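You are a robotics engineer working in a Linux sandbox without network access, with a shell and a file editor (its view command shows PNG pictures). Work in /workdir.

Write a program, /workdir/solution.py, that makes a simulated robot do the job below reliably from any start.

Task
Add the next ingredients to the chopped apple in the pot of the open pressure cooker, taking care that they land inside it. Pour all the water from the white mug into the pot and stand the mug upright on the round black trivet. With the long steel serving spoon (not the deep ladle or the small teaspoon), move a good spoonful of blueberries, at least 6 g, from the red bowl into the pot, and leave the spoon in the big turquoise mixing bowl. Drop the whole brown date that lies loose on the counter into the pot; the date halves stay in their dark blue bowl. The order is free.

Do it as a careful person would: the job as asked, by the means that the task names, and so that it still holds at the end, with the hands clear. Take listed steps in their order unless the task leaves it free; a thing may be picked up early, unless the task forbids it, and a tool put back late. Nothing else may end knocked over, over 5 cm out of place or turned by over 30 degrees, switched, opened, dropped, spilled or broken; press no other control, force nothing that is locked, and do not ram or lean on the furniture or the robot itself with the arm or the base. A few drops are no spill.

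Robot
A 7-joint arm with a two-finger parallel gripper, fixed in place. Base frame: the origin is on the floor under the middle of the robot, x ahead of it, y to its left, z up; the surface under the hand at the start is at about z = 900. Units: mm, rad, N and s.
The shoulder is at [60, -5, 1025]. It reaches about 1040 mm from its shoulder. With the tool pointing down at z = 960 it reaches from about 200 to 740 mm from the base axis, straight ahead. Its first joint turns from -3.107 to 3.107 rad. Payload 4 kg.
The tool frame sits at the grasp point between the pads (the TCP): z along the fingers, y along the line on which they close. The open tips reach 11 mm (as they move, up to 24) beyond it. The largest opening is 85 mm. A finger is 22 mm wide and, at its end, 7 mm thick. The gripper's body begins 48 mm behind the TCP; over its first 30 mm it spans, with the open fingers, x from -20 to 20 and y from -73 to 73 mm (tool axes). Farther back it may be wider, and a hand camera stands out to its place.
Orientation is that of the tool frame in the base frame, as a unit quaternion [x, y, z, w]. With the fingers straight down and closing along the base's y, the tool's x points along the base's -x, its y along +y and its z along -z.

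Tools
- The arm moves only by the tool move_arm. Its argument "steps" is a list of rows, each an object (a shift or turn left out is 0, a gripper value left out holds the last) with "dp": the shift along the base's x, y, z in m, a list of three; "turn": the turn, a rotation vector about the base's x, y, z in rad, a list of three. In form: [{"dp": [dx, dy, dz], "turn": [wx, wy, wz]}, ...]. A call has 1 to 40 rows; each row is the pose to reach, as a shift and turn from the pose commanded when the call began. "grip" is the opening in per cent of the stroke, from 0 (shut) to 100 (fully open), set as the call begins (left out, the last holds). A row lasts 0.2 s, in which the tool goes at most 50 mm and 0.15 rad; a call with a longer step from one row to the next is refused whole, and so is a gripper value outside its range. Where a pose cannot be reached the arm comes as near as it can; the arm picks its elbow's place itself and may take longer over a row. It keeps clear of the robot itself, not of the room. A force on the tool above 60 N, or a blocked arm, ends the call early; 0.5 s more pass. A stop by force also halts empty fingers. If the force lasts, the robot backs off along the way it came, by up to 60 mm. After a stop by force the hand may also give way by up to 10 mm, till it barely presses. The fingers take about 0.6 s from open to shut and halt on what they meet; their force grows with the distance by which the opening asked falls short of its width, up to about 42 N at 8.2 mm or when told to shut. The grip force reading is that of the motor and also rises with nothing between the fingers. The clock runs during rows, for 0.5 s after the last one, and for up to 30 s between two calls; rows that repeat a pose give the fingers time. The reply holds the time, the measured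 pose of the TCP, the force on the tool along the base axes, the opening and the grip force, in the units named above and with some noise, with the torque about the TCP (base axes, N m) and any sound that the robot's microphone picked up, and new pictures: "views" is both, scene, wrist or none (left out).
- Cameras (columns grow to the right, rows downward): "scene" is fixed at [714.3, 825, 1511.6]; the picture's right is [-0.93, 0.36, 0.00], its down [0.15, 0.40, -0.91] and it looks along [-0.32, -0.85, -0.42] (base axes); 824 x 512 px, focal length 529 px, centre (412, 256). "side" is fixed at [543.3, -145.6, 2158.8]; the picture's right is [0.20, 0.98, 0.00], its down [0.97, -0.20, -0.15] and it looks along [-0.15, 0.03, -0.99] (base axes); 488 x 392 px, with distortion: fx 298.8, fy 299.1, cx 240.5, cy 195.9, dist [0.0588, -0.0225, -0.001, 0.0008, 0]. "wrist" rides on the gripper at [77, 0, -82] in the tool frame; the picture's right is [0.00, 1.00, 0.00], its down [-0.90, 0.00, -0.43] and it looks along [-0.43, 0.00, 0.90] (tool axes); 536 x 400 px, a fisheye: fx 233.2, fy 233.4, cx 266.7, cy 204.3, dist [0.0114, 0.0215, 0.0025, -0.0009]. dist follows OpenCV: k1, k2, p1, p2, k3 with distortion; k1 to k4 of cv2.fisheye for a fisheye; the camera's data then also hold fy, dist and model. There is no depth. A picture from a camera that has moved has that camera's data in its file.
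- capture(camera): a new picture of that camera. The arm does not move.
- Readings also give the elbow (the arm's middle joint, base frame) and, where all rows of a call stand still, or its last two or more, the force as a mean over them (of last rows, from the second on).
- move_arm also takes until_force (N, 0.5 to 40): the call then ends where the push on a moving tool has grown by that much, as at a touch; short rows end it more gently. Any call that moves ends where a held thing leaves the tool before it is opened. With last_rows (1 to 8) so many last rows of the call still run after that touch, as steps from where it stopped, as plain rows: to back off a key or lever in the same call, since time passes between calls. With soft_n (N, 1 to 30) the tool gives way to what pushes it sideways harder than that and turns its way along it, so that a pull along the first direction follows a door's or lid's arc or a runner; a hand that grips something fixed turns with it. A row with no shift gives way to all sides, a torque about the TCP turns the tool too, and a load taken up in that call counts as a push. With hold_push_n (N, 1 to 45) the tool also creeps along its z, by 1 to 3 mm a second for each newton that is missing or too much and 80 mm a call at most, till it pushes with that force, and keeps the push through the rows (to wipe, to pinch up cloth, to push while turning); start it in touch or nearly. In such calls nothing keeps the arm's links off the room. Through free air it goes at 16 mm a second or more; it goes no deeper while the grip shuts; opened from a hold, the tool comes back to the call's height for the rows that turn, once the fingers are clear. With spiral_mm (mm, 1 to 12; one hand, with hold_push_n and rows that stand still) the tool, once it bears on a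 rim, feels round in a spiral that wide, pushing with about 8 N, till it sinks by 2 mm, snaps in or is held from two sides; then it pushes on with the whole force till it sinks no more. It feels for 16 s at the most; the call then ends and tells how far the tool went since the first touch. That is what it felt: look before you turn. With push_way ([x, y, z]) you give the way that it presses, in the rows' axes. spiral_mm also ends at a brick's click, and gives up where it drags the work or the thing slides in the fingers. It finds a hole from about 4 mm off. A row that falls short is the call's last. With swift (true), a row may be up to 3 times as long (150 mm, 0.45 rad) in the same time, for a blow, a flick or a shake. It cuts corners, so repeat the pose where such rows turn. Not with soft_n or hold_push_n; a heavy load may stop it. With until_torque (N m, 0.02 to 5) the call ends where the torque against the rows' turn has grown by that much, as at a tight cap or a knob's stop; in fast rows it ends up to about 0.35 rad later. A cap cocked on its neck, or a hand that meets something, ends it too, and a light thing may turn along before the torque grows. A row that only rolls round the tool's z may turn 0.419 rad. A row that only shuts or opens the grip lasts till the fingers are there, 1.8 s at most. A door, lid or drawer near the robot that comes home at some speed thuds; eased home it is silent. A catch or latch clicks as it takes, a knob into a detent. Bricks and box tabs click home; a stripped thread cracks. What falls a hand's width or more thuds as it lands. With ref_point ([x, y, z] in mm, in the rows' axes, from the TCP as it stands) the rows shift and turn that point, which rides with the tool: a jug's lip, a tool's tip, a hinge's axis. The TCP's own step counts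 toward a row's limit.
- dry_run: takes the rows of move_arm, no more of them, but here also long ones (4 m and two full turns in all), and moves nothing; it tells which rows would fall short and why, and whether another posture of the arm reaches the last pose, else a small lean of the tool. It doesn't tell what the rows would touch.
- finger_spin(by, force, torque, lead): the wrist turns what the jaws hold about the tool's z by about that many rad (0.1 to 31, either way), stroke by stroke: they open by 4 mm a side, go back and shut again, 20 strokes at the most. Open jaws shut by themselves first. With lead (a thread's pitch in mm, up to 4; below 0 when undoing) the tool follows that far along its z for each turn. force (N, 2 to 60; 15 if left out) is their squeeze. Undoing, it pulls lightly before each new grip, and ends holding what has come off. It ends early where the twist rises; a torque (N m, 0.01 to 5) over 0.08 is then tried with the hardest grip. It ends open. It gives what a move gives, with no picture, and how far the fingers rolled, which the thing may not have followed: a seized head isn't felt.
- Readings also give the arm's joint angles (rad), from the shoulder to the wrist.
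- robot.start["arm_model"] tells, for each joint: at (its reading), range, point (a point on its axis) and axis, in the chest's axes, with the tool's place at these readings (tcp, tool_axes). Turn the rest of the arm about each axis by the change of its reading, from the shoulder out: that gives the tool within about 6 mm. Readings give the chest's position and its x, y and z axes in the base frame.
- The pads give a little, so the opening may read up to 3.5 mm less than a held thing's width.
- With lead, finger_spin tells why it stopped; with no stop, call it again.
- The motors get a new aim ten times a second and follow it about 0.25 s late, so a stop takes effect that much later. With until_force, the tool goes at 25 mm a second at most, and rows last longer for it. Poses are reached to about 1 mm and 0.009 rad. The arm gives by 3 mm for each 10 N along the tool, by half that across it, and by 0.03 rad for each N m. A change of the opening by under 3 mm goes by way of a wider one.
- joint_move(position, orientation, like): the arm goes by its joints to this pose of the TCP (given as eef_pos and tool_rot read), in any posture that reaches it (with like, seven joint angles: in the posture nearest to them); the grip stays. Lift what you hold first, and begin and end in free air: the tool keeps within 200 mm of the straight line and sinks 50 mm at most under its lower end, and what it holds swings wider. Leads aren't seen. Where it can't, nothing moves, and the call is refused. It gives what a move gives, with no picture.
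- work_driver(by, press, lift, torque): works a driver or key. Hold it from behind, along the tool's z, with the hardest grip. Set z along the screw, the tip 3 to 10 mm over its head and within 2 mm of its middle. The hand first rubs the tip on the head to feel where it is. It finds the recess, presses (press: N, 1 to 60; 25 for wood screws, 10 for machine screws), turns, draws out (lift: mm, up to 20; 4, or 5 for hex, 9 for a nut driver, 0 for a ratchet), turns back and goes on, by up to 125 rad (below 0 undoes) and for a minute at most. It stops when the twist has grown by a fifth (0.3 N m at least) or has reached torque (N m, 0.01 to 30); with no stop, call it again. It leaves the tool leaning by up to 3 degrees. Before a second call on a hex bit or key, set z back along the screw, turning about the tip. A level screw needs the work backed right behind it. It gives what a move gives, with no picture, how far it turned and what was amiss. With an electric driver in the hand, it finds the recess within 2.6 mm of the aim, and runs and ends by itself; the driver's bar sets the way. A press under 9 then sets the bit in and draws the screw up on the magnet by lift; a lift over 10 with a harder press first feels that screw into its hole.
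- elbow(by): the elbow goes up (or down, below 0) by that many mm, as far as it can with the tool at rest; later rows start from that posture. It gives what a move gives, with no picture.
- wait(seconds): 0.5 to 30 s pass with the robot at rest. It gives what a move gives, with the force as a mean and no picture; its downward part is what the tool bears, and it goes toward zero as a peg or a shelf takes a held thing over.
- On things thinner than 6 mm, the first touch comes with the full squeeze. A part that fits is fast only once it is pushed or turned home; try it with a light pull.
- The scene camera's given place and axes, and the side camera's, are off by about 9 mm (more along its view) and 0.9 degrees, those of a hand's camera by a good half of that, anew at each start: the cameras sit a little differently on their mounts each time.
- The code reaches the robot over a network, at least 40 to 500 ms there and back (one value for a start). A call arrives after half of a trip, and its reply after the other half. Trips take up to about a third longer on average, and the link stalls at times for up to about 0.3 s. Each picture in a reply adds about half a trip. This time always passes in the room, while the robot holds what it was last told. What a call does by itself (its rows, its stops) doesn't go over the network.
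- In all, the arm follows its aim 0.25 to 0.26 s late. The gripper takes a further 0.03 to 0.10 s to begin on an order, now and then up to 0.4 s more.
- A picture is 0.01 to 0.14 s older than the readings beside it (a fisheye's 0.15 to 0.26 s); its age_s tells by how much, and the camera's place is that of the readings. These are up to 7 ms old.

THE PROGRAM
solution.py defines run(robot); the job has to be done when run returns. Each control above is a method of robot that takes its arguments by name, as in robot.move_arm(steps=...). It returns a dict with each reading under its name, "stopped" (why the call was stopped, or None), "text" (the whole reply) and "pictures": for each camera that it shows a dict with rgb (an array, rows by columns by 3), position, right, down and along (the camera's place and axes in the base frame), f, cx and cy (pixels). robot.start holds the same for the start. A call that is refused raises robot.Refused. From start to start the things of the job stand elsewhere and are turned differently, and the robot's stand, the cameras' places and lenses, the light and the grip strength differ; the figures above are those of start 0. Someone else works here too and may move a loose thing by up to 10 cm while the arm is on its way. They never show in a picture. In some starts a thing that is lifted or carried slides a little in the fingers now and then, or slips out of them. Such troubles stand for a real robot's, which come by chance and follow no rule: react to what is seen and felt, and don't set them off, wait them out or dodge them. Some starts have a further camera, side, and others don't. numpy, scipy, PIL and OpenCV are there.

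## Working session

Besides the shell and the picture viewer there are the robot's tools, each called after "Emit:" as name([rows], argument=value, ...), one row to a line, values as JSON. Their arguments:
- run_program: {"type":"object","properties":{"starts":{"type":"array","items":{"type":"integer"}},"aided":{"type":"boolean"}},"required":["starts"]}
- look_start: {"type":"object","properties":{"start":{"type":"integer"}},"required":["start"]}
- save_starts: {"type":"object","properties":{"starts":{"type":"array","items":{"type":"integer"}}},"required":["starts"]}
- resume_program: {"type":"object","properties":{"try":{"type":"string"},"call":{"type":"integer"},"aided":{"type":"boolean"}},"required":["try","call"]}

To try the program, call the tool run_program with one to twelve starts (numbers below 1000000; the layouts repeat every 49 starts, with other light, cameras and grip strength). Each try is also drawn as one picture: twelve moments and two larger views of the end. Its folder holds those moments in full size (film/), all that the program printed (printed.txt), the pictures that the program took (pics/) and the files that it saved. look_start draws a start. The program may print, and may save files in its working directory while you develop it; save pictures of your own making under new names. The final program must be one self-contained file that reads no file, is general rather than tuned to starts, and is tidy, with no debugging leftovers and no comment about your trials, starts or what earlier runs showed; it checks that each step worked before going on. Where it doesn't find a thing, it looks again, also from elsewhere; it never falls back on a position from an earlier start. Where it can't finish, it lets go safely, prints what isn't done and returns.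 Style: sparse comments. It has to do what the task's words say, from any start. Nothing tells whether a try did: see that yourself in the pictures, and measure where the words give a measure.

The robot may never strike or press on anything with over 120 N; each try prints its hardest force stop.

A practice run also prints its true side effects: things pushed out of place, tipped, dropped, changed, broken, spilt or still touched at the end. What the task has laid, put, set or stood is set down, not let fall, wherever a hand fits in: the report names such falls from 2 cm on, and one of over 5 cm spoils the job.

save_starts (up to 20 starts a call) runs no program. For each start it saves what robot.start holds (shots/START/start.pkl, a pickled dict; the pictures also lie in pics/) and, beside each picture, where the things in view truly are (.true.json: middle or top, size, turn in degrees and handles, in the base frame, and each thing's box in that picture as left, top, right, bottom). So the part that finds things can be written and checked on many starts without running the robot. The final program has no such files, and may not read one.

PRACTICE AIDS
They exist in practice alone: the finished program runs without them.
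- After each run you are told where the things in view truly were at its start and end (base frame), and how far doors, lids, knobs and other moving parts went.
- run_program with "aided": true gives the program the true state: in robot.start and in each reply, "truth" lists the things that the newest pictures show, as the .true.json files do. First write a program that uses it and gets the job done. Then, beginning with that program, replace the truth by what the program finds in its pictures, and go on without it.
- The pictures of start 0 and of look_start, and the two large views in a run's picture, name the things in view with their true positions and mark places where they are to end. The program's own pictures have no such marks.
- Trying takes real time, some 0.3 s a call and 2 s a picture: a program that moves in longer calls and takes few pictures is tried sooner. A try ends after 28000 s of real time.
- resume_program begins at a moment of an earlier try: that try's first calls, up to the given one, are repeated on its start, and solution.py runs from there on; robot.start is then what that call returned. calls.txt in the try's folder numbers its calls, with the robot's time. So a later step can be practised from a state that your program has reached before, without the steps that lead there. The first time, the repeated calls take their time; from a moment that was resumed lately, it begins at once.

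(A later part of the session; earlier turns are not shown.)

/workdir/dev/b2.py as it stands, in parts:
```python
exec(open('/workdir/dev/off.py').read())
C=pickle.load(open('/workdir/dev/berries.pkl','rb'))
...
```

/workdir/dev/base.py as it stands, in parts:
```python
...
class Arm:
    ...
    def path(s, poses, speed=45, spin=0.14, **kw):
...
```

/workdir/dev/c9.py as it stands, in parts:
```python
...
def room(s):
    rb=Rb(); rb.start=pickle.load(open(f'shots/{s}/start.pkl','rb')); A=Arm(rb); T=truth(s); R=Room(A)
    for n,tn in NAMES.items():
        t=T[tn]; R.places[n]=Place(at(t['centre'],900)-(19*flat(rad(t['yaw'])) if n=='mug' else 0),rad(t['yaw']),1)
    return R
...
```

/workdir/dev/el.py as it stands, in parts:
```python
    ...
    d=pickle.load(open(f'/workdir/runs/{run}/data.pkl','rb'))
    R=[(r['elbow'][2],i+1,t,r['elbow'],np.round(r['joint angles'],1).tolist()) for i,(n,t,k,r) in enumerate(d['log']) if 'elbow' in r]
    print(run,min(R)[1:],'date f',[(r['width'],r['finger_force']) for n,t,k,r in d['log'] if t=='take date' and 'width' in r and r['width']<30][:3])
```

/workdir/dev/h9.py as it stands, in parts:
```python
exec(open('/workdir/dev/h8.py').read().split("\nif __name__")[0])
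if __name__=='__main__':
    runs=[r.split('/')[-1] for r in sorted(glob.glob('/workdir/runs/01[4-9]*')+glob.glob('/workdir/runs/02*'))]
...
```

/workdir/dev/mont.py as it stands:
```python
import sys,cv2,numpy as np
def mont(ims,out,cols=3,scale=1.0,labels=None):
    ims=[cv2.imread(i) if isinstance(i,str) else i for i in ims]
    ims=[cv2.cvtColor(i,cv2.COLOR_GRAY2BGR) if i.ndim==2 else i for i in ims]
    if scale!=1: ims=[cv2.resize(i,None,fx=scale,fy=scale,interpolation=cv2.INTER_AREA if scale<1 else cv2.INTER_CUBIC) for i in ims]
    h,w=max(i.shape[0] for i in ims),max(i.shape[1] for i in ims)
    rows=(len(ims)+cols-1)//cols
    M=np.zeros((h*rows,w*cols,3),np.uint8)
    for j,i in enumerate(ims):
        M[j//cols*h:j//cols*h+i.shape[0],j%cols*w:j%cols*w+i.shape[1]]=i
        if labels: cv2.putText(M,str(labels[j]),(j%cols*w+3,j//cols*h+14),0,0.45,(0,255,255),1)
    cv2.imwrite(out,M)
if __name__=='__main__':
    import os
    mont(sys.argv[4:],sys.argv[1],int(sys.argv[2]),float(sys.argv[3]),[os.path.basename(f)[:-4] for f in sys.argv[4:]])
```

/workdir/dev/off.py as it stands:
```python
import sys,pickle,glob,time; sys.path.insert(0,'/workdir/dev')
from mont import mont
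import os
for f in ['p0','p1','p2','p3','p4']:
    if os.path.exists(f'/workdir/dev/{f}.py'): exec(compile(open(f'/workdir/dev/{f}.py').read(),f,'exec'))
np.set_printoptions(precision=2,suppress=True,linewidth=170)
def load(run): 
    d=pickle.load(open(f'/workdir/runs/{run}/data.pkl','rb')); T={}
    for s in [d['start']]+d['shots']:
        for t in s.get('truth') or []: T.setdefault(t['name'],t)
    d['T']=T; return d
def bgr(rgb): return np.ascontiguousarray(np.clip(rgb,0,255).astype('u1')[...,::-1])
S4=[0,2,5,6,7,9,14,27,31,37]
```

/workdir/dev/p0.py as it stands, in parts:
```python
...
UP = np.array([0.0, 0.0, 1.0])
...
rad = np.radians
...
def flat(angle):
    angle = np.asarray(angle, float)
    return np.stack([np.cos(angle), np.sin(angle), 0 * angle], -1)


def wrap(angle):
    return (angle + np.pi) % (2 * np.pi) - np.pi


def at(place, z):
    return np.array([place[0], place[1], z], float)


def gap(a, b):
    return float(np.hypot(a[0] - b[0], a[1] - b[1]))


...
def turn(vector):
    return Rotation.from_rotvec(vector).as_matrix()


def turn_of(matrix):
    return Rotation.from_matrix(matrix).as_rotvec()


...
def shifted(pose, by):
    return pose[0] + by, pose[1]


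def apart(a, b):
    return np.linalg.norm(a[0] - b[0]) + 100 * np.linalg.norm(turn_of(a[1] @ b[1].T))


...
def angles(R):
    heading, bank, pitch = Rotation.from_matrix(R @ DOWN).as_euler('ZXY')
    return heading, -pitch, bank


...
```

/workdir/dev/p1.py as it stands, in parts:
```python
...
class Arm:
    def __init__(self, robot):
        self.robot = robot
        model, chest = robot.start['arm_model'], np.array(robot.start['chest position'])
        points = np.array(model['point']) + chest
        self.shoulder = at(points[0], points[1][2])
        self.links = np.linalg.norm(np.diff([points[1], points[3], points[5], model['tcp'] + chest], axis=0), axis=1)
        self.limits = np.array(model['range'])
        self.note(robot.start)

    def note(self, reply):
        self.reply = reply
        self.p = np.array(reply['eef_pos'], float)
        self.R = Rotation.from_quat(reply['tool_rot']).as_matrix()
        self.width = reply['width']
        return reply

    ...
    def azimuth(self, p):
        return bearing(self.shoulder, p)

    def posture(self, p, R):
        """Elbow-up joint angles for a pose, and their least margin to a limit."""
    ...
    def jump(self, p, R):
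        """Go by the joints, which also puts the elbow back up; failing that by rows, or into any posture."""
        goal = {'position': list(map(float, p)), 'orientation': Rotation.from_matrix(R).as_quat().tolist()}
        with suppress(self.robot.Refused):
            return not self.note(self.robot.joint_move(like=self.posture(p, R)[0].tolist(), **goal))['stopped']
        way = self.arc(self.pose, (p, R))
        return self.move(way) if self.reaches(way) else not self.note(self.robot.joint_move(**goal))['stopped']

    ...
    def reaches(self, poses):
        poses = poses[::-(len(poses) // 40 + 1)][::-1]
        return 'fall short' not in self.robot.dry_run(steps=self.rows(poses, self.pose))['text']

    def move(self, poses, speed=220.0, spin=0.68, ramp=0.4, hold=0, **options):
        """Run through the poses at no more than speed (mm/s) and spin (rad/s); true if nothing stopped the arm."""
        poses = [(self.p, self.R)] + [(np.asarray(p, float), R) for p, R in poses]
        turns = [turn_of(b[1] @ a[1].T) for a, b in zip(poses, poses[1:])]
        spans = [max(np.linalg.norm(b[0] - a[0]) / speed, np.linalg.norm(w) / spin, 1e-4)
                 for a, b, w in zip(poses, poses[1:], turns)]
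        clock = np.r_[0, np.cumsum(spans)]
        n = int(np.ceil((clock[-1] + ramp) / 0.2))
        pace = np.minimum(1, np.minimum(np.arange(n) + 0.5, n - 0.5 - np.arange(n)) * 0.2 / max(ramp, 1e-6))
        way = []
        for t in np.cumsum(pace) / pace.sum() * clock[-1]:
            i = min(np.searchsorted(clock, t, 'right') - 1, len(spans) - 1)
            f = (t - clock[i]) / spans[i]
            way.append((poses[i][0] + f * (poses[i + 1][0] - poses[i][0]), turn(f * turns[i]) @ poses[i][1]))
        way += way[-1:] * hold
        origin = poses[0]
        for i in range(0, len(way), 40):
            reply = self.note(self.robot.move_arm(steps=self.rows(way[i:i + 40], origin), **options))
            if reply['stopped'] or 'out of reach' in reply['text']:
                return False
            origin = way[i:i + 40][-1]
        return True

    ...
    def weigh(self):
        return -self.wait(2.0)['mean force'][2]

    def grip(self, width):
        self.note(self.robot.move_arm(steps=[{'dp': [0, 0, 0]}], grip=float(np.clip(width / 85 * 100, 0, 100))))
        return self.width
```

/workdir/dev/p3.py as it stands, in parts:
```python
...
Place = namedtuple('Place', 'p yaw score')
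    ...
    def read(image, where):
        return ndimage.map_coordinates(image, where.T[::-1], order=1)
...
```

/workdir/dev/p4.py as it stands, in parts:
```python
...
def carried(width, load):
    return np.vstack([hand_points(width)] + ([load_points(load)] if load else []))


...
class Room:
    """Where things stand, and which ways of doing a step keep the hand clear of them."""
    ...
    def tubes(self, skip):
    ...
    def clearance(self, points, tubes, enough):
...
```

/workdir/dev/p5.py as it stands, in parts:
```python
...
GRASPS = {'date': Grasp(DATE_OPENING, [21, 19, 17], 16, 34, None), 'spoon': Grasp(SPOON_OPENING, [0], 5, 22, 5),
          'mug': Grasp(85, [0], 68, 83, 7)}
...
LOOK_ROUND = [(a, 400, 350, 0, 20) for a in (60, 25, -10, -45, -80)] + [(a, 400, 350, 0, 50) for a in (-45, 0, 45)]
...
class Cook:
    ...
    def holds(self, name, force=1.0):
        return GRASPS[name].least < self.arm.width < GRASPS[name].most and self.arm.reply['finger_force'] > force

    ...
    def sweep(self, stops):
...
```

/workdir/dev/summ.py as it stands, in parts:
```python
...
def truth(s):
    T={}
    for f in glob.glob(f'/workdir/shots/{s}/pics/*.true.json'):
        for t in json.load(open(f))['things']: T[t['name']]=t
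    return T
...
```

```bash
cd /workdir; cat > dev/q1.py <<'E'
exec(open('/workdir/dev/off.py').read())
class Rb: pass
for run in sys.argv[1:]:
    d=pickle.load(open(f'/workdir/runs/{run}/data.pkl','rb')); rb=Rb(); rb.start=d['start']; A=Arm(rb); on=False; print(run)
    last=None
    for i,(n,t,k,r) in enumerate(d['log']):
        on|= t=='near mug'
        if on and 'elbow' in r and n in('move_arm','joint_move','elbow'):
            A.note(r); q=A.posture(*A.pose)[0]; h,l,b=np.degrees(angles(A.R))
            if last is not None and abs(np.array(r['joint angles'])-last).max()<0.15: continue
            last=np.array(r['joint angles'])
            print('  %3d %s %-11s r%3.0f z%4.0f dh%4.0f l%4.0f'%(i+1,n[:4],t,gap(A.shoulder,A.p),A.p[2],np.degrees(wrap(rad(h)-A.azimuth(A.p))),l),str(np.round(r['joint angles'],1).tolist()).replace(' ',''),'|',str(q[[1,4,5,6]].round(1).tolist()).replace(' ','') if q is not None else None,'e%d'%r['elbow'][2])
E
python3 dev/q1.py 017_start1 017_start5 017_start11 017_start13
```

```text
017_start1
  119 join near mug    r548 z1089 dh  26 l  30 [-1.1,0.3,-0.0,1.5,-0.4,0.9,0.8] | [0.3,-0.4,0.9,0.8] e1432
  120 join near mug    r566 z1051 dh  68 l  45 [-1.4,0.6,-0.0,1.3,-0.8,1.3,1.8] | [0.6,-0.8,1.3,1.8] e1375
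  121 join near mug    r572 z1038 dh  82 l  50 [-1.4,0.8,-0.0,1.1,-0.8,1.6,2.0] | [0.8,-0.8,1.6,2.0] e1331
  122 join near mug    r578 z1025 dh  96 l  55 [-1.4,1.0,0.0,0.8,-0.8,1.9,2.0] | [1.0,-0.8,1.9,2.0] e1262
  127 move take mug    r576 z 970 dh  90 l  55 [-1.3,0.9,-0.0,1.0,-0.8,1.6,2.1] | [0.9,-0.8,1.7,2.1] e1269
  133 move near pot    r581 z1214 dh  24 l  55 [-0.8,0.1,-0.1,1.6,-0.8,0.8,1.1] | [0.1,-0.8,0.8,1.1] e1441
  136 move pour        r722 z1222 dh  20 l  47 [-0.3,0.4,0.1,1.1,-0.3,0.8,0.6] | [0.4,-0.2,0.8,0.6] e1404
  137 move pour        r727 z1212 dh  88 l -47 [0.4,0.8,0.6,0.9,0.8,1.2,0.6] | [0.8,1.2,1.3,0.4] e1323
  139 move pour        r734 z1268 dh 126 l -99 [0.5,1.0,0.8,0.9,1.1,1.2,0.8] | [0.9,1.7,1.5,0.7] e1264
  142 move pour        r581 z1213 dh  24 l  55 [-0.8,0.1,-0.2,1.6,-0.8,0.8,1.1] | [0.1,-0.8,0.8,1.1] e1440
  144 join near trivet r535 z1191 dh  38 l  55 [-0.9,0.2,-0.0,1.6,-1.0,1.0,1.5] | [0.1,-1.0,1.1,1.5] e1441
  145 join near trivet r441 z1147 dh  66 l  55 [-1.2,0.3,0.0,1.6,-0.9,1.5,1.9] | [0.3,-0.9,1.5,1.9] e1432
  146 join near trivet r300 z1081 dh 107 l  55 [-1.5,0.4,0.0,1.7,-0.6,1.8,2.5] | [0.4,-0.6,1.8,2.5] e1410
  149 move stand       r329 z1036 dh  60 l  53 [-1.1,0.2,-0.2,2.2,-0.9,1.3,2.3] | [0.2,-0.9,1.3,2.3] e1439
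  155 move stand       r304 z1104 dh  70 l  53 [-1.2,0.1,-0.1,2.0,-0.8,1.6,2.2] | [0.1,-0.8,1.6,2.2] e1446
017_start5
  136 join near mug    r462 z1092 dh -24 l  28 [-0.3,0.1,0.0,1.8,0.3,0.9,-0.7] | [0.1,0.3,0.9,-0.7] e1444
  137 join near mug    r460 z1059 dh -31 l  41 [-0.1,0.1,-0.0,2.0,0.9,0.8,-1.4] | [0.1,0.9,0.8,-1.4] e1443
  138 join near mug    r458 z1026 dh -39 l  55 [0.1,0.2,0.0,2.2,1.3,0.9,-2.2] | [0.2,1.3,0.9,-2.2] e1437
  141 move take mug    r474 z 976 dh -37 l  55 [0.1,0.3,0.0,2.2,1.5,0.8,-2.4] | [0.3,1.5,0.8,-2.4] e1417
  146 move take mug    r508 z1012 dh -34 l  55 [-0.0,0.3,0.1,2.1,1.5,0.8,-2.2] | [0.3,1.5,0.8,-2.2] e1428
  149 move near pot    r659 z1214 dh -41 l  55 [0.3,0.5,-0.1,1.1,1.0,1.2,-1.3] | [0.5,0.9,1.1,-1.3] e1404
  152 move pour        r778 z1223 dh -35 l  46 [0.0,0.7,-0.2,0.6,0.6,1.1,-1.0] | [0.7,0.4,1.1,-0.9] e1345
  153 move pour        r777 z1212 dh-103 l -48 [-0.8,0.9,-1.0,1.0,-0.3,0.7,-0.9] | [0.7,-1.2,1.0,-0.5] e1302
  155 move pour        r777 z1266 dh-141 l -99 [-1.0,1.1,-1.4,1.1,-0.6,0.6,-0.8] | [0.8,-1.8,1.2,-0.5] e1201
  158 move pour        r659 z1215 dh -41 l  55 [0.3,0.4,-0.1,1.2,1.0,1.2,-1.3] | [0.4,0.9,1.1,-1.3] e1404
  160 join near trivet r540 z1215 dh -41 l  55 [0.5,0.2,-0.0,1.5,1.0,1.1,-1.4] | [0.2,1.0,1.1,-1.4] e1438
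  161 join near trivet r510 z1200 dh -27 l  54 [0.4,-0.0,0.0,1.8,0.9,0.9,-1.3] | [-0.0,0.9,0.9,-1.3] e1447
  162 join near trivet r480 z1185 dh -13 l  54 [0.1,-0.2,-0.0,2.0,0.7,0.5,-0.9] | [-0.2,0.7,0.6,-0.9] e1441
  163 join near trivet r450 z1170 dh   1 l  54 [-0.2,-0.3,0.0,2.1,-0.1,0.4,0.1] | [-0.3,-0.1,0.4,0.1] e1431
  165 move near trivet r421 z1156 dh  16 l  55 [0.2,-0.4,0.6,2.2,-0.4,0.4,0.7] | [-0.3,-1.0,0.6,1.3] e1421
  167 move near trivet r390 z1141 dh  30 l  55 [0.5,-0.5,0.9,2.2,-0.4,0.6,1.0] | [-0.2,-1.1,1.0,1.7] e1394
  168 join near trivet r331 z1111 dh  58 l  55 [-1.2,0.0,0.1,2.0,-0.9,1.5,2.1] | [0.0,-0.9,1.5,2.1] e1443
  169 join near trivet r271 z1082 dh  86 l  55 [-1.4,0.2,0.0,1.9,-0.7,1.7,2.5] | [0.2,-0.7,1.7,2.5] e1434
  172 move stand       r381 z1036 dh  45 l  54 [-0.9,0.1,-0.3,2.2,-1.1,1.1,2.2] | [0.1,-1.1,1.1,2.2] e1442
  178 move stand       r343 z1106 dh  52 l  52 [-1.1,-0.0,-0.2,2.1,-0.9,1.4,2.0] | [-0.0,-0.9,1.4,2.0] e1445
017_start11
  111 join near mug    r510 z1092 dh -29 l  28 [-0.7,0.2,0.0,1.6,0.4,1.0,-0.8] | [0.2,0.4,1.0,-0.9] e1435
  112 join near mug    r513 z1058 dh -42 l  42 [-0.4,0.3,0.0,1.8,0.8,0.9,-1.6] | [0.3,0.8,0.9,-1.6] e1432
  113 join near mug    r516 z1025 dh -56 l  55 [-0.3,0.5,0.0,1.8,1.1,1.1,-2.1] | [0.5,1.1,1.1,-2.1] e1404
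  118 move take mug    r553 z 971 dh -51 l  55 [-0.4,0.6,0.1,1.8,1.2,0.9,-2.2] | [0.6,1.3,1.0,-2.2] e1380
  124 move near pot    r583 z1214 dh  24 l  55 [-0.8,0.1,-0.2,1.6,-0.8,0.8,1.1] | [0.1,-0.8,0.8,1.1] e1442
  127 move pour        r722 z1222 dh  20 l  46 [-0.3,0.4,0.1,1.1,-0.2,0.8,0.6] | [0.4,-0.2,0.8,0.6] e1403
  128 move pour        r728 z1212 dh  87 l -47 [0.4,0.8,0.6,0.9,0.8,1.2,0.6] | [0.8,1.2,1.3,0.5] e1318
  130 move pour        r736 z1267 dh 126 l-100 [0.5,1.0,0.8,0.9,1.2,1.2,0.8] | [0.9,1.7,1.5,0.7] e1258
  133 move pour        r583 z1214 dh  24 l  55 [-0.8,0.1,-0.2,1.6,-0.8,0.8,1.1] | [0.1,-0.8,0.8,1.1] e1439
  135 join near trivet r536 z1191 dh  38 l  55 [-0.9,0.1,0.0,1.7,-1.0,1.1,1.5] | [0.2,-1.0,1.0,1.5] e1441
  136 join near trivet r442 z1147 dh  65 l  55 [-1.2,0.3,0.0,1.7,-1.0,1.5,2.0] | [0.3,-0.9,1.5,2.0] e1432
  137 join near trivet r300 z1081 dh 107 l  55 [-1.5,0.4,0.0,1.7,-0.6,1.9,2.5] | [0.4,-0.6,1.8,2.5] e1408
  140 move stand       r330 z1029 dh  60 l  55 [-1.1,0.2,-0.2,2.2,-0.9,1.3,2.4] | [0.2,-0.9,1.3,2.4] e1439
  146 move stand       r304 z1099 dh  70 l  55 [-1.2,0.1,-0.1,2.0,-0.8,1.6,2.3] | [0.1,-0.8,1.6,2.3] e1443
017_start13
  111 join near mug    r473 z1087 dh   8 l  29 [-0.8,0.1,0.0,1.8,-0.1,0.8,0.3] | [0.1,-0.1,0.8,0.3] e1446
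  112 join near mug    r472 z1068 dh  20 l  36 [-0.9,0.0,0.0,1.9,-0.5,0.7,0.9] | [0.0,-0.5,0.7,0.9] e1443
  113 join near mug    r471 z1028 dh  45 l  50 [-1.2,0.3,0.1,2.0,-1.1,1.0,2.0] | [0.3,-1.1,0.9,2.0] e1433
  118 move take mug    r517 z 978 dh  40 l  50 [-1.2,0.4,-0.0,2.0,-1.3,0.8,2.2] | [0.4,-1.3,0.8,2.2] e1410
  121 move take mug    r516 z1018 dh  40 l  50 [-1.1,0.3,-0.0,2.0,-1.2,0.8,2.0] | [0.3,-1.2,0.8,2.0] e1424
  124 move near pot    r597 z1220 dh  23 l  50 [-0.7,0.2,-0.1,1.4,-0.6,0.9,0.9] | [0.2,-0.7,0.9,0.9] e1439
  127 move pour        r735 z1229 dh  20 l  42 [-0.3,0.5,0.1,0.8,-0.2,1.0,0.5] | [0.5,-0.1,1.0,0.5] e1387
  128 move pour        r743 z1211 dh  87 l -52 [0.3,0.9,0.6,0.6,0.7,1.3,0.6] | [0.9,1.2,1.5,0.5] e1274
  130 move pour        r750 z1261 dh 126 l-104 [0.4,1.1,0.8,0.7,1.1,1.3,0.8] | [1.0,1.8,1.5,0.8] e1219
  133 move pour        r597 z1221 dh  23 l  50 [-0.8,0.2,-0.1,1.4,-0.6,0.8,0.9] | [0.2,-0.7,0.9,0.9] e1436
  135 join near trivet r514 z1183 dh  47 l  50 [-1.1,0.2,-0.0,1.6,-0.9,1.2,1.5] | [0.2,-0.9,1.2,1.5] e1435
  136 join near trivet r389 z1126 dh  82 l  50 [-1.4,0.3,0.0,1.6,-0.8,1.7,2.1] | [0.3,-0.8,1.7,2.1] e1426
  137 join near trivet r306 z1088 dh 106 l  50 [-1.6,0.4,0.0,1.6,-0.6,1.8,2.5] | [0.4,-0.6,1.8,2.5] e1417
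  140 move stand       r339 z1035 dh  60 l  50 [-1.2,0.2,-0.2,2.1,-0.9,1.2,2.2] | [0.1,-0.9,1.3,2.3] e1440
  146 move stand       r312 z1106 dh  70 l  50 [-1.3,0.1,-0.1,1.9,-0.8,1.6,2.2] | [0.1,-0.8,1.6,2.2] e1445
```

```bash
cd /workdir; cat dev/off.py; cat > dev/kin.py <<'E'
exec(open('/workdir/dev/off.py').read())
class Kin:
    def __init__(s,start):
        m=start['arm_model']; c=np.array(start['chest position'])
        s.at=np.array(m['at']); s.pt=np.array(m['point'])+c; s.ax=np.array(m['axis']); s.tcp=np.array(m['tcp'])+c; s.R0=np.array(m['tool_axes']).T; s.lim=np.array(m['range'])
    def fk(s,q):
        R=np.eye(3); t=np.zeros(3); P=[];A=[]
        for p,a,d in zip(s.pt,s.ax,q-s.at):
            P.append(R@p+t); A.append(R@a)
            Q=turn(a*d); t=t+R@(p-Q@p); R=R@Q
        return R@s.tcp+t,R@s.R0,np.array(P),np.array(A)
    def ik(s,q,p,R,W=np.ones(7),n=6,pull=0,rest=None):
        for _ in range(n):
            a,Q,P,A=s.fk(q); J=np.vstack([np.cross(A,a-P).T/1000,A.T]); e=np.r_[(p-a)/1000,turn_of(R@Q.T)]
            if np.linalg.norm(e)<2e-4: break
            free=np.ones(7)
            for k in range(2):
                Jw=J*W*free; dq=W*free*(Jw.T@np.linalg.solve(Jw@Jw.T+1e-4*np.eye(6),e))
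                out=((q+dq<s.lim[:,0])|(q+dq>s.lim[:,1]))
                if not out.any(): break
                free=free*~out
            q=np.clip(q+dq*min(1,0.4/abs(dq).max()),s.lim[:,0],s.lim[:,1])
        return q,np.linalg.norm(e)
if __name__=='__main__':
  for run in sys.argv[1:]:
    d=pickle.load(open(f'/workdir/runs/{run}/data.pkl','rb')); K=Kin(d['start']); prev=d['start']; print(run)
    for i,(n,t,k,r) in enumerate(d['log']):
        if 'joint angles' not in r: continue
        q0=np.array(prev['joint angles']); q1=np.array(r['joint angles'])
        if n=='move_arm' and abs(q1-q0).max()>0.45 and not r['stopped']:
            p,R=K.fk(q0)[:2]; q=q0
            for row in k['steps']: q,e=K.ik(q,p+1000*np.array(row['dp']),turn(row['turn'])@R)
            print(i+1,t,str(q0.round(1).tolist()).replace(' ',''),str(q1.round(1).tolist()).replace(' ',''),'err',str((q-q1).round(1).tolist()).replace(' ',''))
        prev=r
E
python3 dev/kin.py 017_start5 017_start2
```

```text
import sys,pickle,glob,time; sys.path.insert(0,'/workdir/dev')
from mont import mont
import os
for f in ['p0','p1','p2','p3','p4']:
    if os.path.exists(f'/workdir/dev/{f}.py'): exec(compile(open(f'/workdir/dev/{f}.py').read(),f,'exec'))
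np.set_printoptions(precision=2,suppress=True,linewidth=170)
def load(run): 
    d=pickle.load(open(f'/workdir/runs/{run}/data.pkl','rb')); T={}
    for s in [d['start']]+d['shots']:
        for t in s.get('truth') or []: T.setdefault(t['name'],t)
    d['T']=T; return d
def bgr(rgb): return np.ascontiguousarray(np.clip(rgb,0,255).astype('u1')[...,::-1])
S4=[0,2,5,6,7,9,14,27,31,37]
017_start5
17  [-1.2,-0.0,0.2,1.3,0.0,1.5,-0.0] [-0.4,-0.4,0.2,1.8,0.3,0.8,-0.3] err [-0.5,0.0,-0.3,-0.0,-0.4,-0.0,0.3]
104 scoop [-0.1,0.3,-0.0,1.8,-0.7,1.0,1.7] [0.3,0.3,0.1,1.5,-0.2,1.2,1.1] err [0.0,-0.0,0.0,0.0,0.0,-0.0,-0.0]
106 scoop [0.3,0.3,0.1,1.5,-0.2,1.2,1.1] [0.6,0.5,0.2,1.1,0.2,1.7,0.8] err [-0.0,0.0,-0.0,0.0,0.0,-0.0,-0.0]
109 scoop [0.6,0.6,0.1,1.2,0.2,1.6,0.8] [-0.3,0.3,-0.2,1.9,-0.9,1.0,2.0] err [0.0,0.0,0.0,-0.0,-0.0,0.0,0.0]
112 near pot [-0.3,0.3,-0.2,1.9,-0.9,1.0,2.0] [-0.2,0.0,-0.1,1.7,-0.0,0.6,0.0] err [-0.0,-0.0,-0.0,0.0,0.0,0.0,-0.0]
114 tip [-0.2,0.0,-0.1,1.7,-0.0,0.6,0.0] [-0.2,0.4,-0.0,1.2,0.0,0.8,-0.0] err [-0.0,-0.0,-0.0,0.0,-0.0,-0.0,0.0]
115 tip [-0.2,0.4,-0.0,1.2,0.0,0.8,-0.0] [0.4,0.7,0.3,1.1,1.1,1.2,0.4] err [-0.0,0.0,-0.0,-0.0,0.0,0.0,0.0]
116 tip [0.4,0.7,0.3,1.1,1.1,1.2,0.4] [-0.2,0.0,-0.1,1.7,0.0,0.5,-0.0] err [-0.0,-0.0,-0.0,0.0,-0.0,-0.0,0.0]
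149 near pot [-0.0,0.3,0.1,2.1,1.5,0.8,-2.2] [0.3,0.5,-0.1,1.1,1.0,1.2,-1.3] err [-0.0,-0.0,-0.0,0.0,0.0,-0.0,-0.0]
152 pour [0.3,0.5,-0.1,1.1,1.0,1.2,-1.3] [0.0,0.7,-0.2,0.6,0.6,1.1,-1.0] err [-0.0,0.0,-0.0,-0.0,0.0,0.0,-0.0]
153 pour [0.0,0.7,-0.2,0.6,0.6,1.1,-1.0] [-0.8,0.9,-1.0,1.0,-0.3,0.7,-0.9] err [0.0,-0.0,0.0,0.0,-0.0,0.0,0.0]
158 pour [-0.9,1.1,-1.4,1.1,-0.6,0.6,-0.8] [0.3,0.4,-0.1,1.2,1.0,1.2,-1.3] err [0.0,0.0,0.0,-0.0,-0.0,0.0,0.0]
165 near trivet [-0.2,-0.3,0.0,2.1,-0.1,0.4,0.1] [0.2,-0.4,0.6,2.2,-0.4,0.4,0.7] err [-0.0,-0.0,-0.0,-0.0,0.0,0.0,-0.0]
172 stand [-1.4,0.2,0.0,1.9,-0.7,1.7,2.5] [-0.9,0.1,-0.3,2.2,-1.1,1.1,2.2] err [-0.0,0.0,-0.0,-0.0,0.0,0.0,-0.0]
017_start2
17  [-1.2,-0.0,0.2,1.3,-0.0,1.5,0.0] [-0.4,-0.4,0.2,1.8,0.3,0.8,-0.3] err [-0.5,0.0,-0.3,-0.0,-0.4,-0.0,0.4]
77 near red bowl [-0.6,-0.0,0.0,2.2,0.5,0.7,-1.4] [-0.6,-0.2,0.0,1.9,0.4,1.2,-1.1] err [-0.0,0.0,-0.0,0.0,-0.0,-0.0,-0.0]
82 scoop [0.8,0.4,-0.0,1.6,0.5,1.2,-1.7] [0.4,0.4,-0.1,1.4,-0.0,1.3,-1.2] err [0.0,-0.0,0.0,-0.0,-0.0,0.0,-0.0]
87 scoop [0.2,0.6,-0.2,1.2,-0.4,1.7,-1.0] [1.0,0.4,0.1,1.6,0.6,1.2,-1.8] err [-0.0,-0.0,-0.0,-0.0,-0.0,0.0,-0.0]
90 near pot [1.0,0.4,0.1,1.6,0.6,1.2,-1.8] [0.2,0.3,0.3,1.2,0.2,1.1,-0.5] err [0.0,0.0,0.0,0.0,-0.0,-0.0,0.0]
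92 tip [0.2,0.3,0.3,1.2,0.2,1.1,-0.5] [-0.0,0.7,0.2,0.4,-0.0,1.6,-0.3] err [-0.0,0.0,0.0,-0.0,-0.0,0.0,-0.0]
93 tip [-0.0,0.7,0.2,0.4,-0.0,1.6,-0.3] [-0.8,0.7,-0.3,1.1,-1.2,1.2,-0.3] err [0.0,-0.0,0.0,0.0,-0.0,-0.0,0.0]
94 tip [-0.8,0.7,-0.3,1.1,-1.2,1.2,-0.3] [0.2,0.3,0.2,1.2,0.2,1.1,-0.5] err [0.0,-0.0,0.0,-0.0,-0.0,-0.0,0.0]
129 near pot [-1.0,0.5,-0.0,1.8,-2.2,0.2,2.3] [-1.4,0.8,-1.8,1.4,-2.1,-0.9,2.9] err [-0.0,-0.0,0.0,0.0,-0.1,0.0,0.0]
132 pour [-1.4,0.8,-1.8,1.4,-2.1,-0.9,2.9] [-0.7,1.1,-1.9,0.9,-1.5,-1.3,3.1] err [-0.0,-0.1,0.2,-0.0,-0.2,0.0,-0.0]
135 pour [-0.7,1.1,-1.9,0.9,-1.5,-1.3,3.1] [-1.2,1.1,-2.2,1.4,-1.6,-1.3,2.7] err [0.0,0.0,-0.0,0.0,0.0,0.0,-0.0]
137 near pot [-1.2,1.1,-2.2,1.4,-1.6,-1.3,2.7] [-0.9,0.8,-1.9,1.6,-1.5,-1.3,2.1] err [-0.0,0.0,-0.0,-0.0,-0.0,-0.0,0.0]
139 pour [-0.9,0.8,-1.9,1.6,-1.5,-1.3,2.1] [-0.6,1.0,-1.8,0.9,-1.6,-1.2,2.4] err [-0.0,-0.0,0.0,0.0,-0.0,0.0,-0.0]
140 pour [-0.6,1.0,-1.8,0.9,-1.6,-1.2,2.4] [-0.8,1.4,-2.3,0.7,-2.1,-1.1,2.1] err [0.0,0.0,-0.0,0.0,0.0,-0.0,-0.0]
145 pour [-0.8,1.6,-2.4,0.8,-2.3,-0.9,1.8] [-0.9,0.8,-1.9,1.6,-1.5,-1.3,2.1] err [-0.0,-0.0,0.0,0.0,-0.0,0.0,-0.0]
149 near trivet [-0.8,0.2,-0.9,1.6,-2.4,-0.6,2.5] [-1.0,-0.1,-0.9,1.8,-3.1,-0.4,3.0] err [0.3,0.0,0.2,0.0,0.1,-0.0,-0.0]
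151 near trivet [-1.0,-0.1,-0.9,1.8,-3.1,-0.4,3.0] [1.1,-0.4,1.0,1.9,-2.3,-0.6,2.6] err [-1.2,0.3,-1.0,0.0,-0.7,0.2,0.4]
157 near trivet [1.2,-1.1,0.8,2.0,-2.2,-0.9,2.9] [1.3,-1.5,0.4,2.0,-2.2,-1.6,3.1] err [0.0,-0.0,-0.0,0.0,0.0,-0.0,-0.0]
162 stand [1.5,-1.8,0.1,1.9,-2.4,-2.0,3.1] [1.9,-1.7,0.4,2.3,-1.8,-1.6,2.7] err [0.0,-0.0,0.0,0.0,0.0,0.0,-0.0]
```

```bash
cd /workdir; cat dev/summ.py | head -30; python3 - <<'E'
import sys; sys.path.insert(0,'/workdir/dev')
from summ import truth
for k,t in truth(2).items(): print(k,t['centre'],t.get('size'),t.get('yaw'))
E
```

```text
import json,glob,pickle,sys,numpy as np,cv2,os
def truth(s):
    T={}
    for f in glob.glob(f'/workdir/shots/{s}/pics/*.true.json'):
        for t in json.load(open(f))['things']: T[t['name']]=t
    return T
if __name__=='__main__':
  S=sorted(int(x) for x in os.listdir('shots'))
  for n in ['mug','inner pot','trivet','serving spoon','blueberry bowl','mixing bowl','date','spatula','pressure key']:
    print(n)
    for s in S:
        t=truth(s).get(n)
        if t: print(' ',s,t['centre'],t.get('size'),t.get('yaw'),t.get('tilt'),t.get('foot_top_z'),t.get('handles',''))
        else: print(' ',s,None)
  for s in S:
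    d=pickle.load(open(f'shots/{s}/start.pkl','rb'))
    print(s,d['eef_pos'],d['tool_rot'],d['chest position'] if 'chest position' in d else '',{c:(p['position'].tolist(),p['f'],p['rgb'].shape) for c,p in d['pictures'].items()}, set(truth(s))-set(truth(0)))
mug [469.0, -568.0, 947.0] [116.0, 78.0, 95.0] -56.0
inner pot [832.0, -150.0, 1056.0] [199.0, 199.0, 137.0] -57.0
trivet [440.0, -30.0, 909.0] [180.0, 180.0, 18.0] -90.0
serving spoon [266.0, -263.0, 911.0] [268.0, 57.0, 21.0] -90.0
blueberry bowl [530.0, 190.0, 928.0] [177.0, 174.0, 55.0] -90.0
mixing bowl [330.0, 140.0, 943.0] [212.0, 209.0, 86.0] -90.0
date [313.0, -77.0, 910.0] [42.0, 25.0, 19.0] -88.0
pressure key [709.0, -186.0, 1053.0] None None
spatula [617.0, -35.0, 927.0] [278.0, 54.0, 9.0] 64.0
steam key [709.0, -186.0, 1032.0] None None
stop key [709.0, -186.0, 1004.0] None None
apple piece [785.0, -176.0, 1057.0] [35.0, 36.0, 41.0] 129.0
minutes dial [719.0, -225.0, 976.0] None None
simmer key [751.0, -249.0, 1053.0] None None
```

View /workdir/start0/pics/000_scene.png

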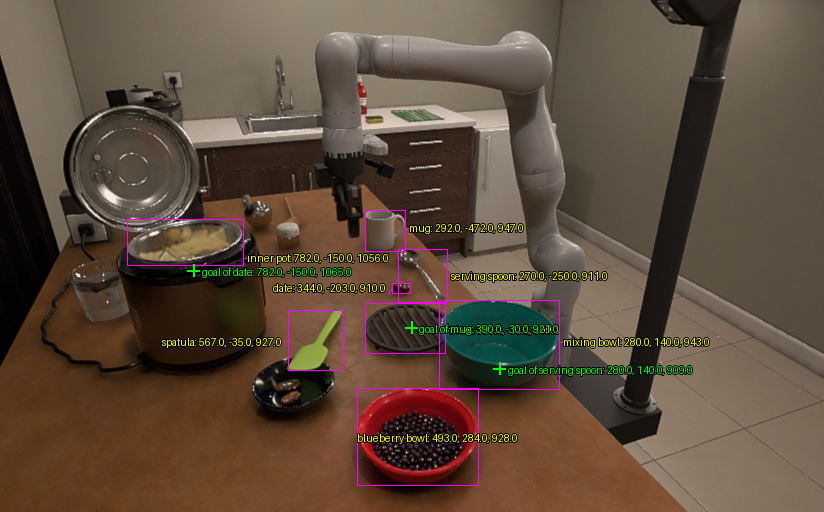

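```bash
cd /workdir; cp dev/p1.py dev/old/p1_018.py; cp dev/p4.py dev/old/p4_018.py; cp dev/p5.py dev/old/p5_018.py
cat > dev/sim.py <<'E'
# offline kinematic run of the whole job with true places: python3 dev/sim.py first last [shake] [v]
import sys
exec(open('/workdir/dev/kin.py').read().split("if __name__")[0])
exec(compile(open('/workdir/dev/p5.py').read(),'p5','exec'))
from summ import truth
NAMES={'mug':'mug','spoon':'serving spoon','date':'date','trivet':'trivet','mixing bowl':'mixing bowl','red bowl':'blueberry bowl','pot':'inner pot'}
class Fake:
    class Refused(Exception): pass
    def __init__(s,start):
        s.start=start; s.K=Kin(start); s.q=np.array(start['joint angles']); s.w=85.; s.f=0; s.tag=''; s.H=[]; s.ev=[]; s.t=0; s.obj=None; s.calls=0; s.trace=[]
    def reply(s,text='',what=''):
        p,R,P,A=s.K.fk(s.q); s.calls+=1
        if what: s.trace.append('%s %-12s p%s %s q%s'%(what,s.tag,p.round(0),np.degrees(angles(R)).round(0),s.q.round(1)))
        return {'eef_pos':p,'tool_rot':Rotation.from_matrix(R).as_quat(),'width':s.w,'finger_force':s.f,'elbow':P[3],'joint angles':s.q,'stopped':None,'text':text,'mean force':[0,0,0]}
    def rec(s,q): s.H.append((s.tag,q,s.cook.load,round(s.w),dict(s.cook.room.places),s.cook.filled))
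    def run(s,steps):
        p,R=s.K.fk(s.q)[:2]; q=s.q; out=[]
        for row in steps:
            P,Q=p+1000*np.array(row['dp']),turn(row.get('turn',[0,0,0]))@R
            a,B=s.K.fk(q)[:2]; n=int(apart((a,B),(P,Q))/25)+1
            for k in range(1,n+1): q,e=s.K.ik(q,a+(P-a)*k/n,turn(turn_of(Q@B.T)*k/n)@B,n=10)
            out.append(q)
            if e>0.004: return out,False
        return out,True
    def move_arm(s,steps,grip=None,**k):
        if grip is not None:
            s.w,s.f=grip*.85,0
            if s.obj and s.w<s.obj: s.w,s.f=s.obj,20
        qs,ok=s.run(steps); s.t+=0.2*len(qs)+1
        for q in qs[::2]+qs[-1:]: s.rec(q)
        s.q=qs[-1]
        if not ok: s.ev.append('SHORT '+s.tag)
        return s.reply('' if ok else 'out of reach','move')
    def dry_run(s,steps):
        ok=s.run(steps)[1]
        if not ok: s.ev.append('dry '+s.tag)
        return {'text':'' if ok else 'fall short'}
    def joint_move(s,position,orientation,like=None):
        if like is None: s.ev.append('NOLIKE '+s.tag); raise s.Refused('no like')
        q,e=s.K.ik(np.array(like),np.array(position),Rotation.from_quat(orientation).as_matrix(),n=20)
        qs=np.linspace(s.q,q,9); P=np.array([s.K.fk(x)[0] for x in qs])
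        if e>0.004 or q[1]<-0.28 and q[0]<0.1 or np.linalg.norm(P-np.linspace(P[0],P[-1],9),axis=1).max()>200 or P[:,2].min()<min(P[0,2],P[-1,2])-50:
            s.ev.append('r'); raise s.Refused('no way')
        for x in qs[2::2]: s.rec(x)
        s.t+=1.5+abs(q-s.q).max()*1.5; s.q=q
        return s.reply('','jump')
    def elbow(s,by):
        p,R=s.K.fk(s.q)[:2]; s.ev.append('e')
        for _ in range(60):
            a,Q,P,A=s.K.fk(s.q); J=np.vstack([np.cross(A,a-P).T/1000,A.T]); n=np.linalg.svd(J)[2][-1]
            c=[s.K.ik(np.clip(s.q+0.06*k*n,*s.K.lim.T),p,R) for k in(-1,1)]; c=[(s.K.fk(q)[2][3][2],i,q) for i,(q,e) in enumerate(c) if e<0.002]
            if not c or max(c)[0]<P[3][2]+0.3: break
            s.q=max(c)[2]; s.rec(s.q)
        s.t+=2
        return s.reply('','elbow')
    def wait(s,seconds): s.t+=seconds; return s.reply()
    def say(s,*a):
        if a[0]=='TROUBLE': s.ev.append('TROUBLE %s (%s)'%(a[1],s.tag))
    def seen(s,*a): pass
    def save(s): pass
class SimCook(Cook):
    def picture(s): s.view=None
    def locate(s,views,name,centre=None,reach=None):
        s.room.places[name]=s.true[name]; return s.true[name]
    def survey(s):
        s.robot.tag='survey'; s.sweep(LOOK_ROUND); s.room.places['pot']=s.true['pot']
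        a=np.degrees(s.arm.azimuth(s.true['pot'].p)); s.sweep([(a - 45, 450, 250, 75, 15), (a - 25, 360, 250, 0, 0), (a - 30, 420, 250, -75, 15)])
        s.room.places.update(s.true)
    def confirm(s,name,leeway=8):
        if name in s.shake and s.robot.tag.startswith('near'):
            s.true[name]=s.shake.pop(name); return None
        return s.true[name]
    def note_slide(s): return 0
    def brown_in_pot(s): return 0.1*(s.load is None)
    def berries_on_spoon(s): return 20*(s.robot.tag=='count')
    def take(s,name):
        s.robot.obj={'date':23,'spoon':10,'mug':78.8}[name]; s.robot.obj,o=None,s.robot.obj; s.arm.grip(GRASPS[name].opening); s.robot.obj=o
        Cook.take(s,name)
    def feel(s,poses,force=2.5):
        if s.robot.tag=='stand': Cook.feel(s,[shifted(poses[0],15*UP)]); s.true['mug']=s.true['trivet']; return True
        return Cook.feel(s,poses)
def world(s,rng):
    T=truth(s); P={n:Place(at(T[tn]['centre'],900)-(19*flat(rad(T[tn]['yaw'])) if n=='mug' else 0),rad(T[tn]['yaw']),1) for n,tn in NAMES.items()}
    return P
RAD={'mug':60,'spoon':50,'date':25,'trivet':90,'mixing bowl':105,'red bowl':88,'pot':150}
def discs(n,pl): return [(pl.p+s*flat(pl.yaw),r) for s,r in ({'spoon':[(-125,12),(-80,12),(-40,12),(0,12),(40,12),(95,40)],'mug':[(0,42),(55,25)]}.get(n) or [(0,RAD[n])])]
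def shake(P,rng,names):
    out={}
    for n in names:
        for _ in range(50):
            pl=P[n]._replace(p=P[n].p+rng.uniform(40,100)*flat(rng.uniform(0,7)),yaw=P[n].yaw+rng.uniform(-.3,.3))
            if pl.p[0]>170+RAD[n]*.6 and all(gap(a,b)>r+q+5 for m in P if m!=n for o in (P[m],out.get(m,P[m])) for a,r in discs(n,pl) for b,q in discs(m,o)): out[n]=pl; break
    return out
def go(s,seed,verbose):
    global search,share
    rng=np.random.default_rng(seed*100+s); rb=Fake(pickle.load(open(f'/workdir/shots/{s}/start.pkl','rb')))
    def make(robot):
        c=SimCook(robot); c.true=world(s,rng); c.shake=shake(c.true,rng,['date','spoon','mug','trivet','red bowl','mixing bowl']) if seed else {}
        W=iter([2,0]*9); c.arm.weigh=lambda:next(W); rb.cook=c; return c
    search=lambda *a:None; share=lambda *a:0.7
    out=[]; G=dict(globals()); G.update(Cook=make,Spy=lambda r:r,print=lambda *a:out.append(' '.join(map(str,a))))
    import types; types.FunctionType(run.__code__,G)(rb)
    c=rb.cook; Q=np.array([h[1] for h in rb.H]); room=Room(c.arm); link=(99,''); hand=(99,''); el=(9999,''); tilt=0
    for tag,q,ld,w,places,filled in rb.H:
        p,R,P,A=rb.K.fk(q); room.places=places; el=min(el,(P[3][2],tag))
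        if not places: continue
        pts=np.vstack([np.linspace(P[2],P[3],6),np.linspace(P[3],P[5],8)]); tb=room.tubes(())[1:]
        link=min(link,(min(room.clearance(pts,tb,150),pts[:,2].min()-900)-46,tag))
        if tag[:4] in('near','find','surv'):
            n=tag[5:]; pts=p+carried(w,ld)@R.T; hand=min(hand,(room.clearance(pts,room.tubes([n] if n in GRASPS else []),60),tag))
    from collections import Counter
    print('%2d %s t%3.0f n%3d elbow %4.0f %-11s link %3.0f %-11s hand %2.0f %-16s q2 %4.1f q3 %3.1f q5 %3.1f q6 %4.1f q7 %3.1f'%(s,out[-1][:8],rb.t,rb.calls,el[0],el[1],*link,*hand,Q[:,1].min(),abs(Q[:,2]).max(),abs(Q[:,4]).max(),Q[:,5].min(),abs(Q[:,6]).max()),' '.join('%s*%d'%x for x in Counter(rb.ev).items()),flush=True)
    if verbose: print('\n'.join(rb.trace))
if __name__=='__main__':
    for s in range(int(sys.argv[1]),int(sys.argv[2])+1): go(s,int(sys.argv[3]) if len(sys.argv)>3 else 0,len(sys.argv)>4)
E
time python3 dev/sim.py 1 3
```

```text
 1 All done t290 n113 elbow 1258 take mug    link  99             hand 10 near trivet      q2 -0.4 q3 1.1 q5 1.1 q6  0.5 q7 2.9 r*2
Trouble: the arm was stopped
 2 All done t310 n120 elbow 1001 pour        link  55 pour        hand 16 near trivet      q2 -0.4 q3 2.8 q5 2.7 q6 -1.7 q7 3.1 r*4 dry near pot*1 e*2 SHORT pour*1 TROUBLE the arm was stopped (pour)*1
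 3 All done t277 n106 elbow 1235 pour        link  99             hand 17 near pot         q2 -0.4 q3 0.8 q5 1.2 q6  0.4 q7 2.5 r*2
real	0m8.690s
user	0m8.781s
sys	0m0.092s
```

```bash
cd /workdir; cat > dev/simall.sh <<'E'
# simall.sh seed
cd /workdir; export OMP_NUM_THREADS=1 OPENBLAS_NUM_THREADS=1
python3 dev/sim.py 0 19 ${1:-0} > /tmp/sa.txt 2>&1 & python3 dev/sim.py 20 38 ${1:-0} > /tmp/sb.txt 2>&1; wait; cat /tmp/sa.txt /tmp/sb.txt | grep -v "^Trouble" | sed -E 's/ +/ /g' > /tmp/sim_${1:-0}.txt
E
sh dev/simall.sh 0; cat /tmp/sim_0.txt | cut -c1-190
```

```text
 0 All done t276 n106 elbow 1204 pour link 83 pour hand 7 near trivet q2 -0.4 q3 0.8 q5 1.7 q6 0.4 q7 2.5 r*2
 1 All done t290 n113 elbow 1258 take mug link 99 hand 10 near trivet q2 -0.4 q3 1.1 q5 1.1 q6 0.5 q7 2.9 r*2
 2 All done t310 n120 elbow 1001 pour link 55 pour hand 16 near trivet q2 -0.4 q3 2.8 q5 2.7 q6 -1.7 q7 3.1 r*4 dry near pot*1 e*2 SHORT pour*1 TROUBLE the arm was stopped (pour)*1
 3 All done t277 n106 elbow 1235 pour link 99 hand 17 near pot q2 -0.4 q3 0.8 q5 1.2 q6 0.4 q7 2.5 r*2
 4 All done t294 n114 elbow 1146 pour link 99 hand 23 near trivet q2 -0.5 q3 1.4 q5 1.5 q6 0.5 q7 2.6 r*2
 5 All done t289 n114 elbow 1208 pour link 99 hand 16 near pot q2 -0.5 q3 1.4 q5 1.9 q6 0.3 q7 2.8 r*2
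 6 All done t285 n110 elbow 1147 pour link 25 take mug hand 16 near pot q2 -0.5 q3 1.4 q5 1.2 q6 0.5 q7 2.4 r*4
 7 All done t277 n106 elbow 1264 pour link 99 hand 10 near trivet q2 -0.4 q3 0.7 q5 1.2 q6 0.6 q7 2.5 r*2
 8 All done t271 n105 elbow 1252 tip link 99 hand 9 near trivet q2 -0.4 q3 0.9 q5 1.9 q6 0.5 q7 2.5 r*3
 9 All done t280 n107 elbow 1276 pour link 99 hand 9 near trivet q2 -0.5 q3 0.7 q5 1.2 q6 0.5 q7 2.6 r*2
10 All done t294 n115 elbow 1261 pour link 99 hand 16 near trivet q2 -0.5 q3 0.9 q5 1.9 q6 0.3 q7 2.5 r*2
11 All done t270 n104 elbow 1264 pour link 99 hand 10 near trivet q2 -0.4 q3 0.7 q5 1.3 q6 0.6 q7 2.5 r*2
12 All done t290 n111 elbow 1278 pour link 99 hand 8 near trivet q2 -0.4 q3 0.9 q5 1.3 q6 0.7 q7 2.7 r*3
13 All done t272 n105 elbow 1221 pour link 99 pour hand 17 near pot q2 -0.5 q3 0.9 q5 1.3 q6 0.4 q7 2.5 r*2
14 All done t274 n106 elbow 1261 pour link 79 take mug hand 13 near pot q2 -0.5 q3 0.8 q5 1.3 q6 0.4 q7 2.6 r*2
15 All done t282 n109 elbow 1253 pour link 99 hand 17 near pot q2 -0.4 q3 1.2 q5 1.1 q6 0.3 q7 2.5 r*2
16 All done t324 n128 elbow 1252 take mug link 99 hand 16 near pot q2 -0.6 q3 1.6 q5 1.2 q6 0.3 q7 2.7 r*5 dry near pot*1
17 All done t271 n105 elbow 1260 pour link 99 hand 10 near trivet q2 -0.4 q3 0.8 q5 1.2 q6 0.7 q7 2.6 r*2
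18 All done t293 n113 elbow 1200 pour link 99 hand 16 near pot q2 -0.5 q3 1.5 q5 1.7 q6 0.3 q7 3.0 r*2
19 All done t278 n107 elbow 1221 pour link 94 pour hand 17 near pot q2 -0.5 q3 0.7 q5 1.6 q6 0.6 q7 2.7 r*2
20 All done t292 n112 elbow 1205 pour link 99 hand 16 near pot q2 -0.4 q3 1.5 q5 2.4 q6 0.2 q7 2.8 r*2
21 All done t301 n117 elbow 1171 pour link 99 hand 15 near trivet q2 -0.5 q3 1.4 q5 1.7 q6 0.4 q7 2.8 r*2
22 All done t278 n108 elbow 1197 pour link 83 pour hand 17 near pot q2 -0.4 q3 1.2 q5 2.0 q6 0.1 q7 2.5 r*4
23 All done t271 n105 elbow 1252 tip link 99 hand 10 near trivet q2 -0.4 q3 0.9 q5 1.8 q6 0.4 q7 2.5 r*4
24 All done t273 n106 elbow 1265 pour link 99 hand 10 near trivet q2 -0.4 q3 0.7 q5 1.2 q6 0.5 q7 2.5 r*2
25 All done t297 n115 elbow 1219 pour link 55 near mug hand 9 near trivet q2 -0.5 q3 1.1 q5 1.7 q6 0.4 q7 2.9 r*2
26 All done t297 n118 elbow 1246 pour link 99 hand 16 near pot q2 -0.4 q3 1.3 q5 1.1 q6 0.3 q7 2.5 r*2 dry near pot*1
27 Not done t256 n115 elbow 1203 near mug link 42 near mug hand 9 near trivet q2 -0.4 q3 0.5 q5 1.7 q6 0.4 q7 2.9 r*2 TROUBLE there is no free way (near spoon)*10
28 All done t272 n106 elbow 1226 pour link 96 pour hand 17 near pot q2 -0.4 q3 0.9 q5 1.5 q6 0.4 q7 2.5 r*3
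29 All done t299 n119 elbow 1246 pour link 99 hand 16 near pot q2 -0.4 q3 1.3 q5 1.1 q6 0.3 q7 2.5 r*2 dry near pot*1
30 All done t286 n112 elbow 1161 pour link 99 hand 24 near trivet q2 -0.5 q3 1.3 q5 1.8 q6 0.5 q7 2.5 r*2
31 All done t303 n116 elbow 1185 pour link 99 hand 14 near trivet q2 -0.5 q3 1.6 q5 1.6 q6 0.3 q7 2.8 r*2
32 All done t303 n117 elbow 1191 pour link 99 hand 15 near trivet q2 -0.5 q3 1.6 q5 1.8 q6 0.3 q7 2.7 r*3
33 All done t269 n104 elbow 1233 pour link 99 hand 17 near pot q2 -0.4 q3 0.9 q5 1.5 q6 0.5 q7 2.5 r*2
34 All done t299 n115 elbow 1264 pour link 99 hand 10 near trivet q2 -0.4 q3 0.7 q5 1.3 q6 0.5 q7 2.8 r*2
35 All done t286 n111 elbow 1257 pour link 99 hand 17 near pot q2 -0.4 q3 0.9 q5 1.8 q6 0.3 q7 2.7 r*2
36 All done t291 n114 elbow 1160 pour link 62 take mug hand 16 near pot q2 -0.4 q3 1.6 q5 1.2 q6 0.3 q7 2.9 r*2
37 Not done t244 n111 elbow 1203 pour link 99 hand 17 near pot q2 -0.4 q3 1.2 q5 1.0 q6 0.4 q7 2.6 r*2 TROUBLE there is no free way (near spoon)*10
38 All done t277 n107 elbow 1253 pour link 99 hand 17 near pot q2 -0.4 q3 0.6 q5 1.5 q6 0.6 q7 2.8 r*2
```

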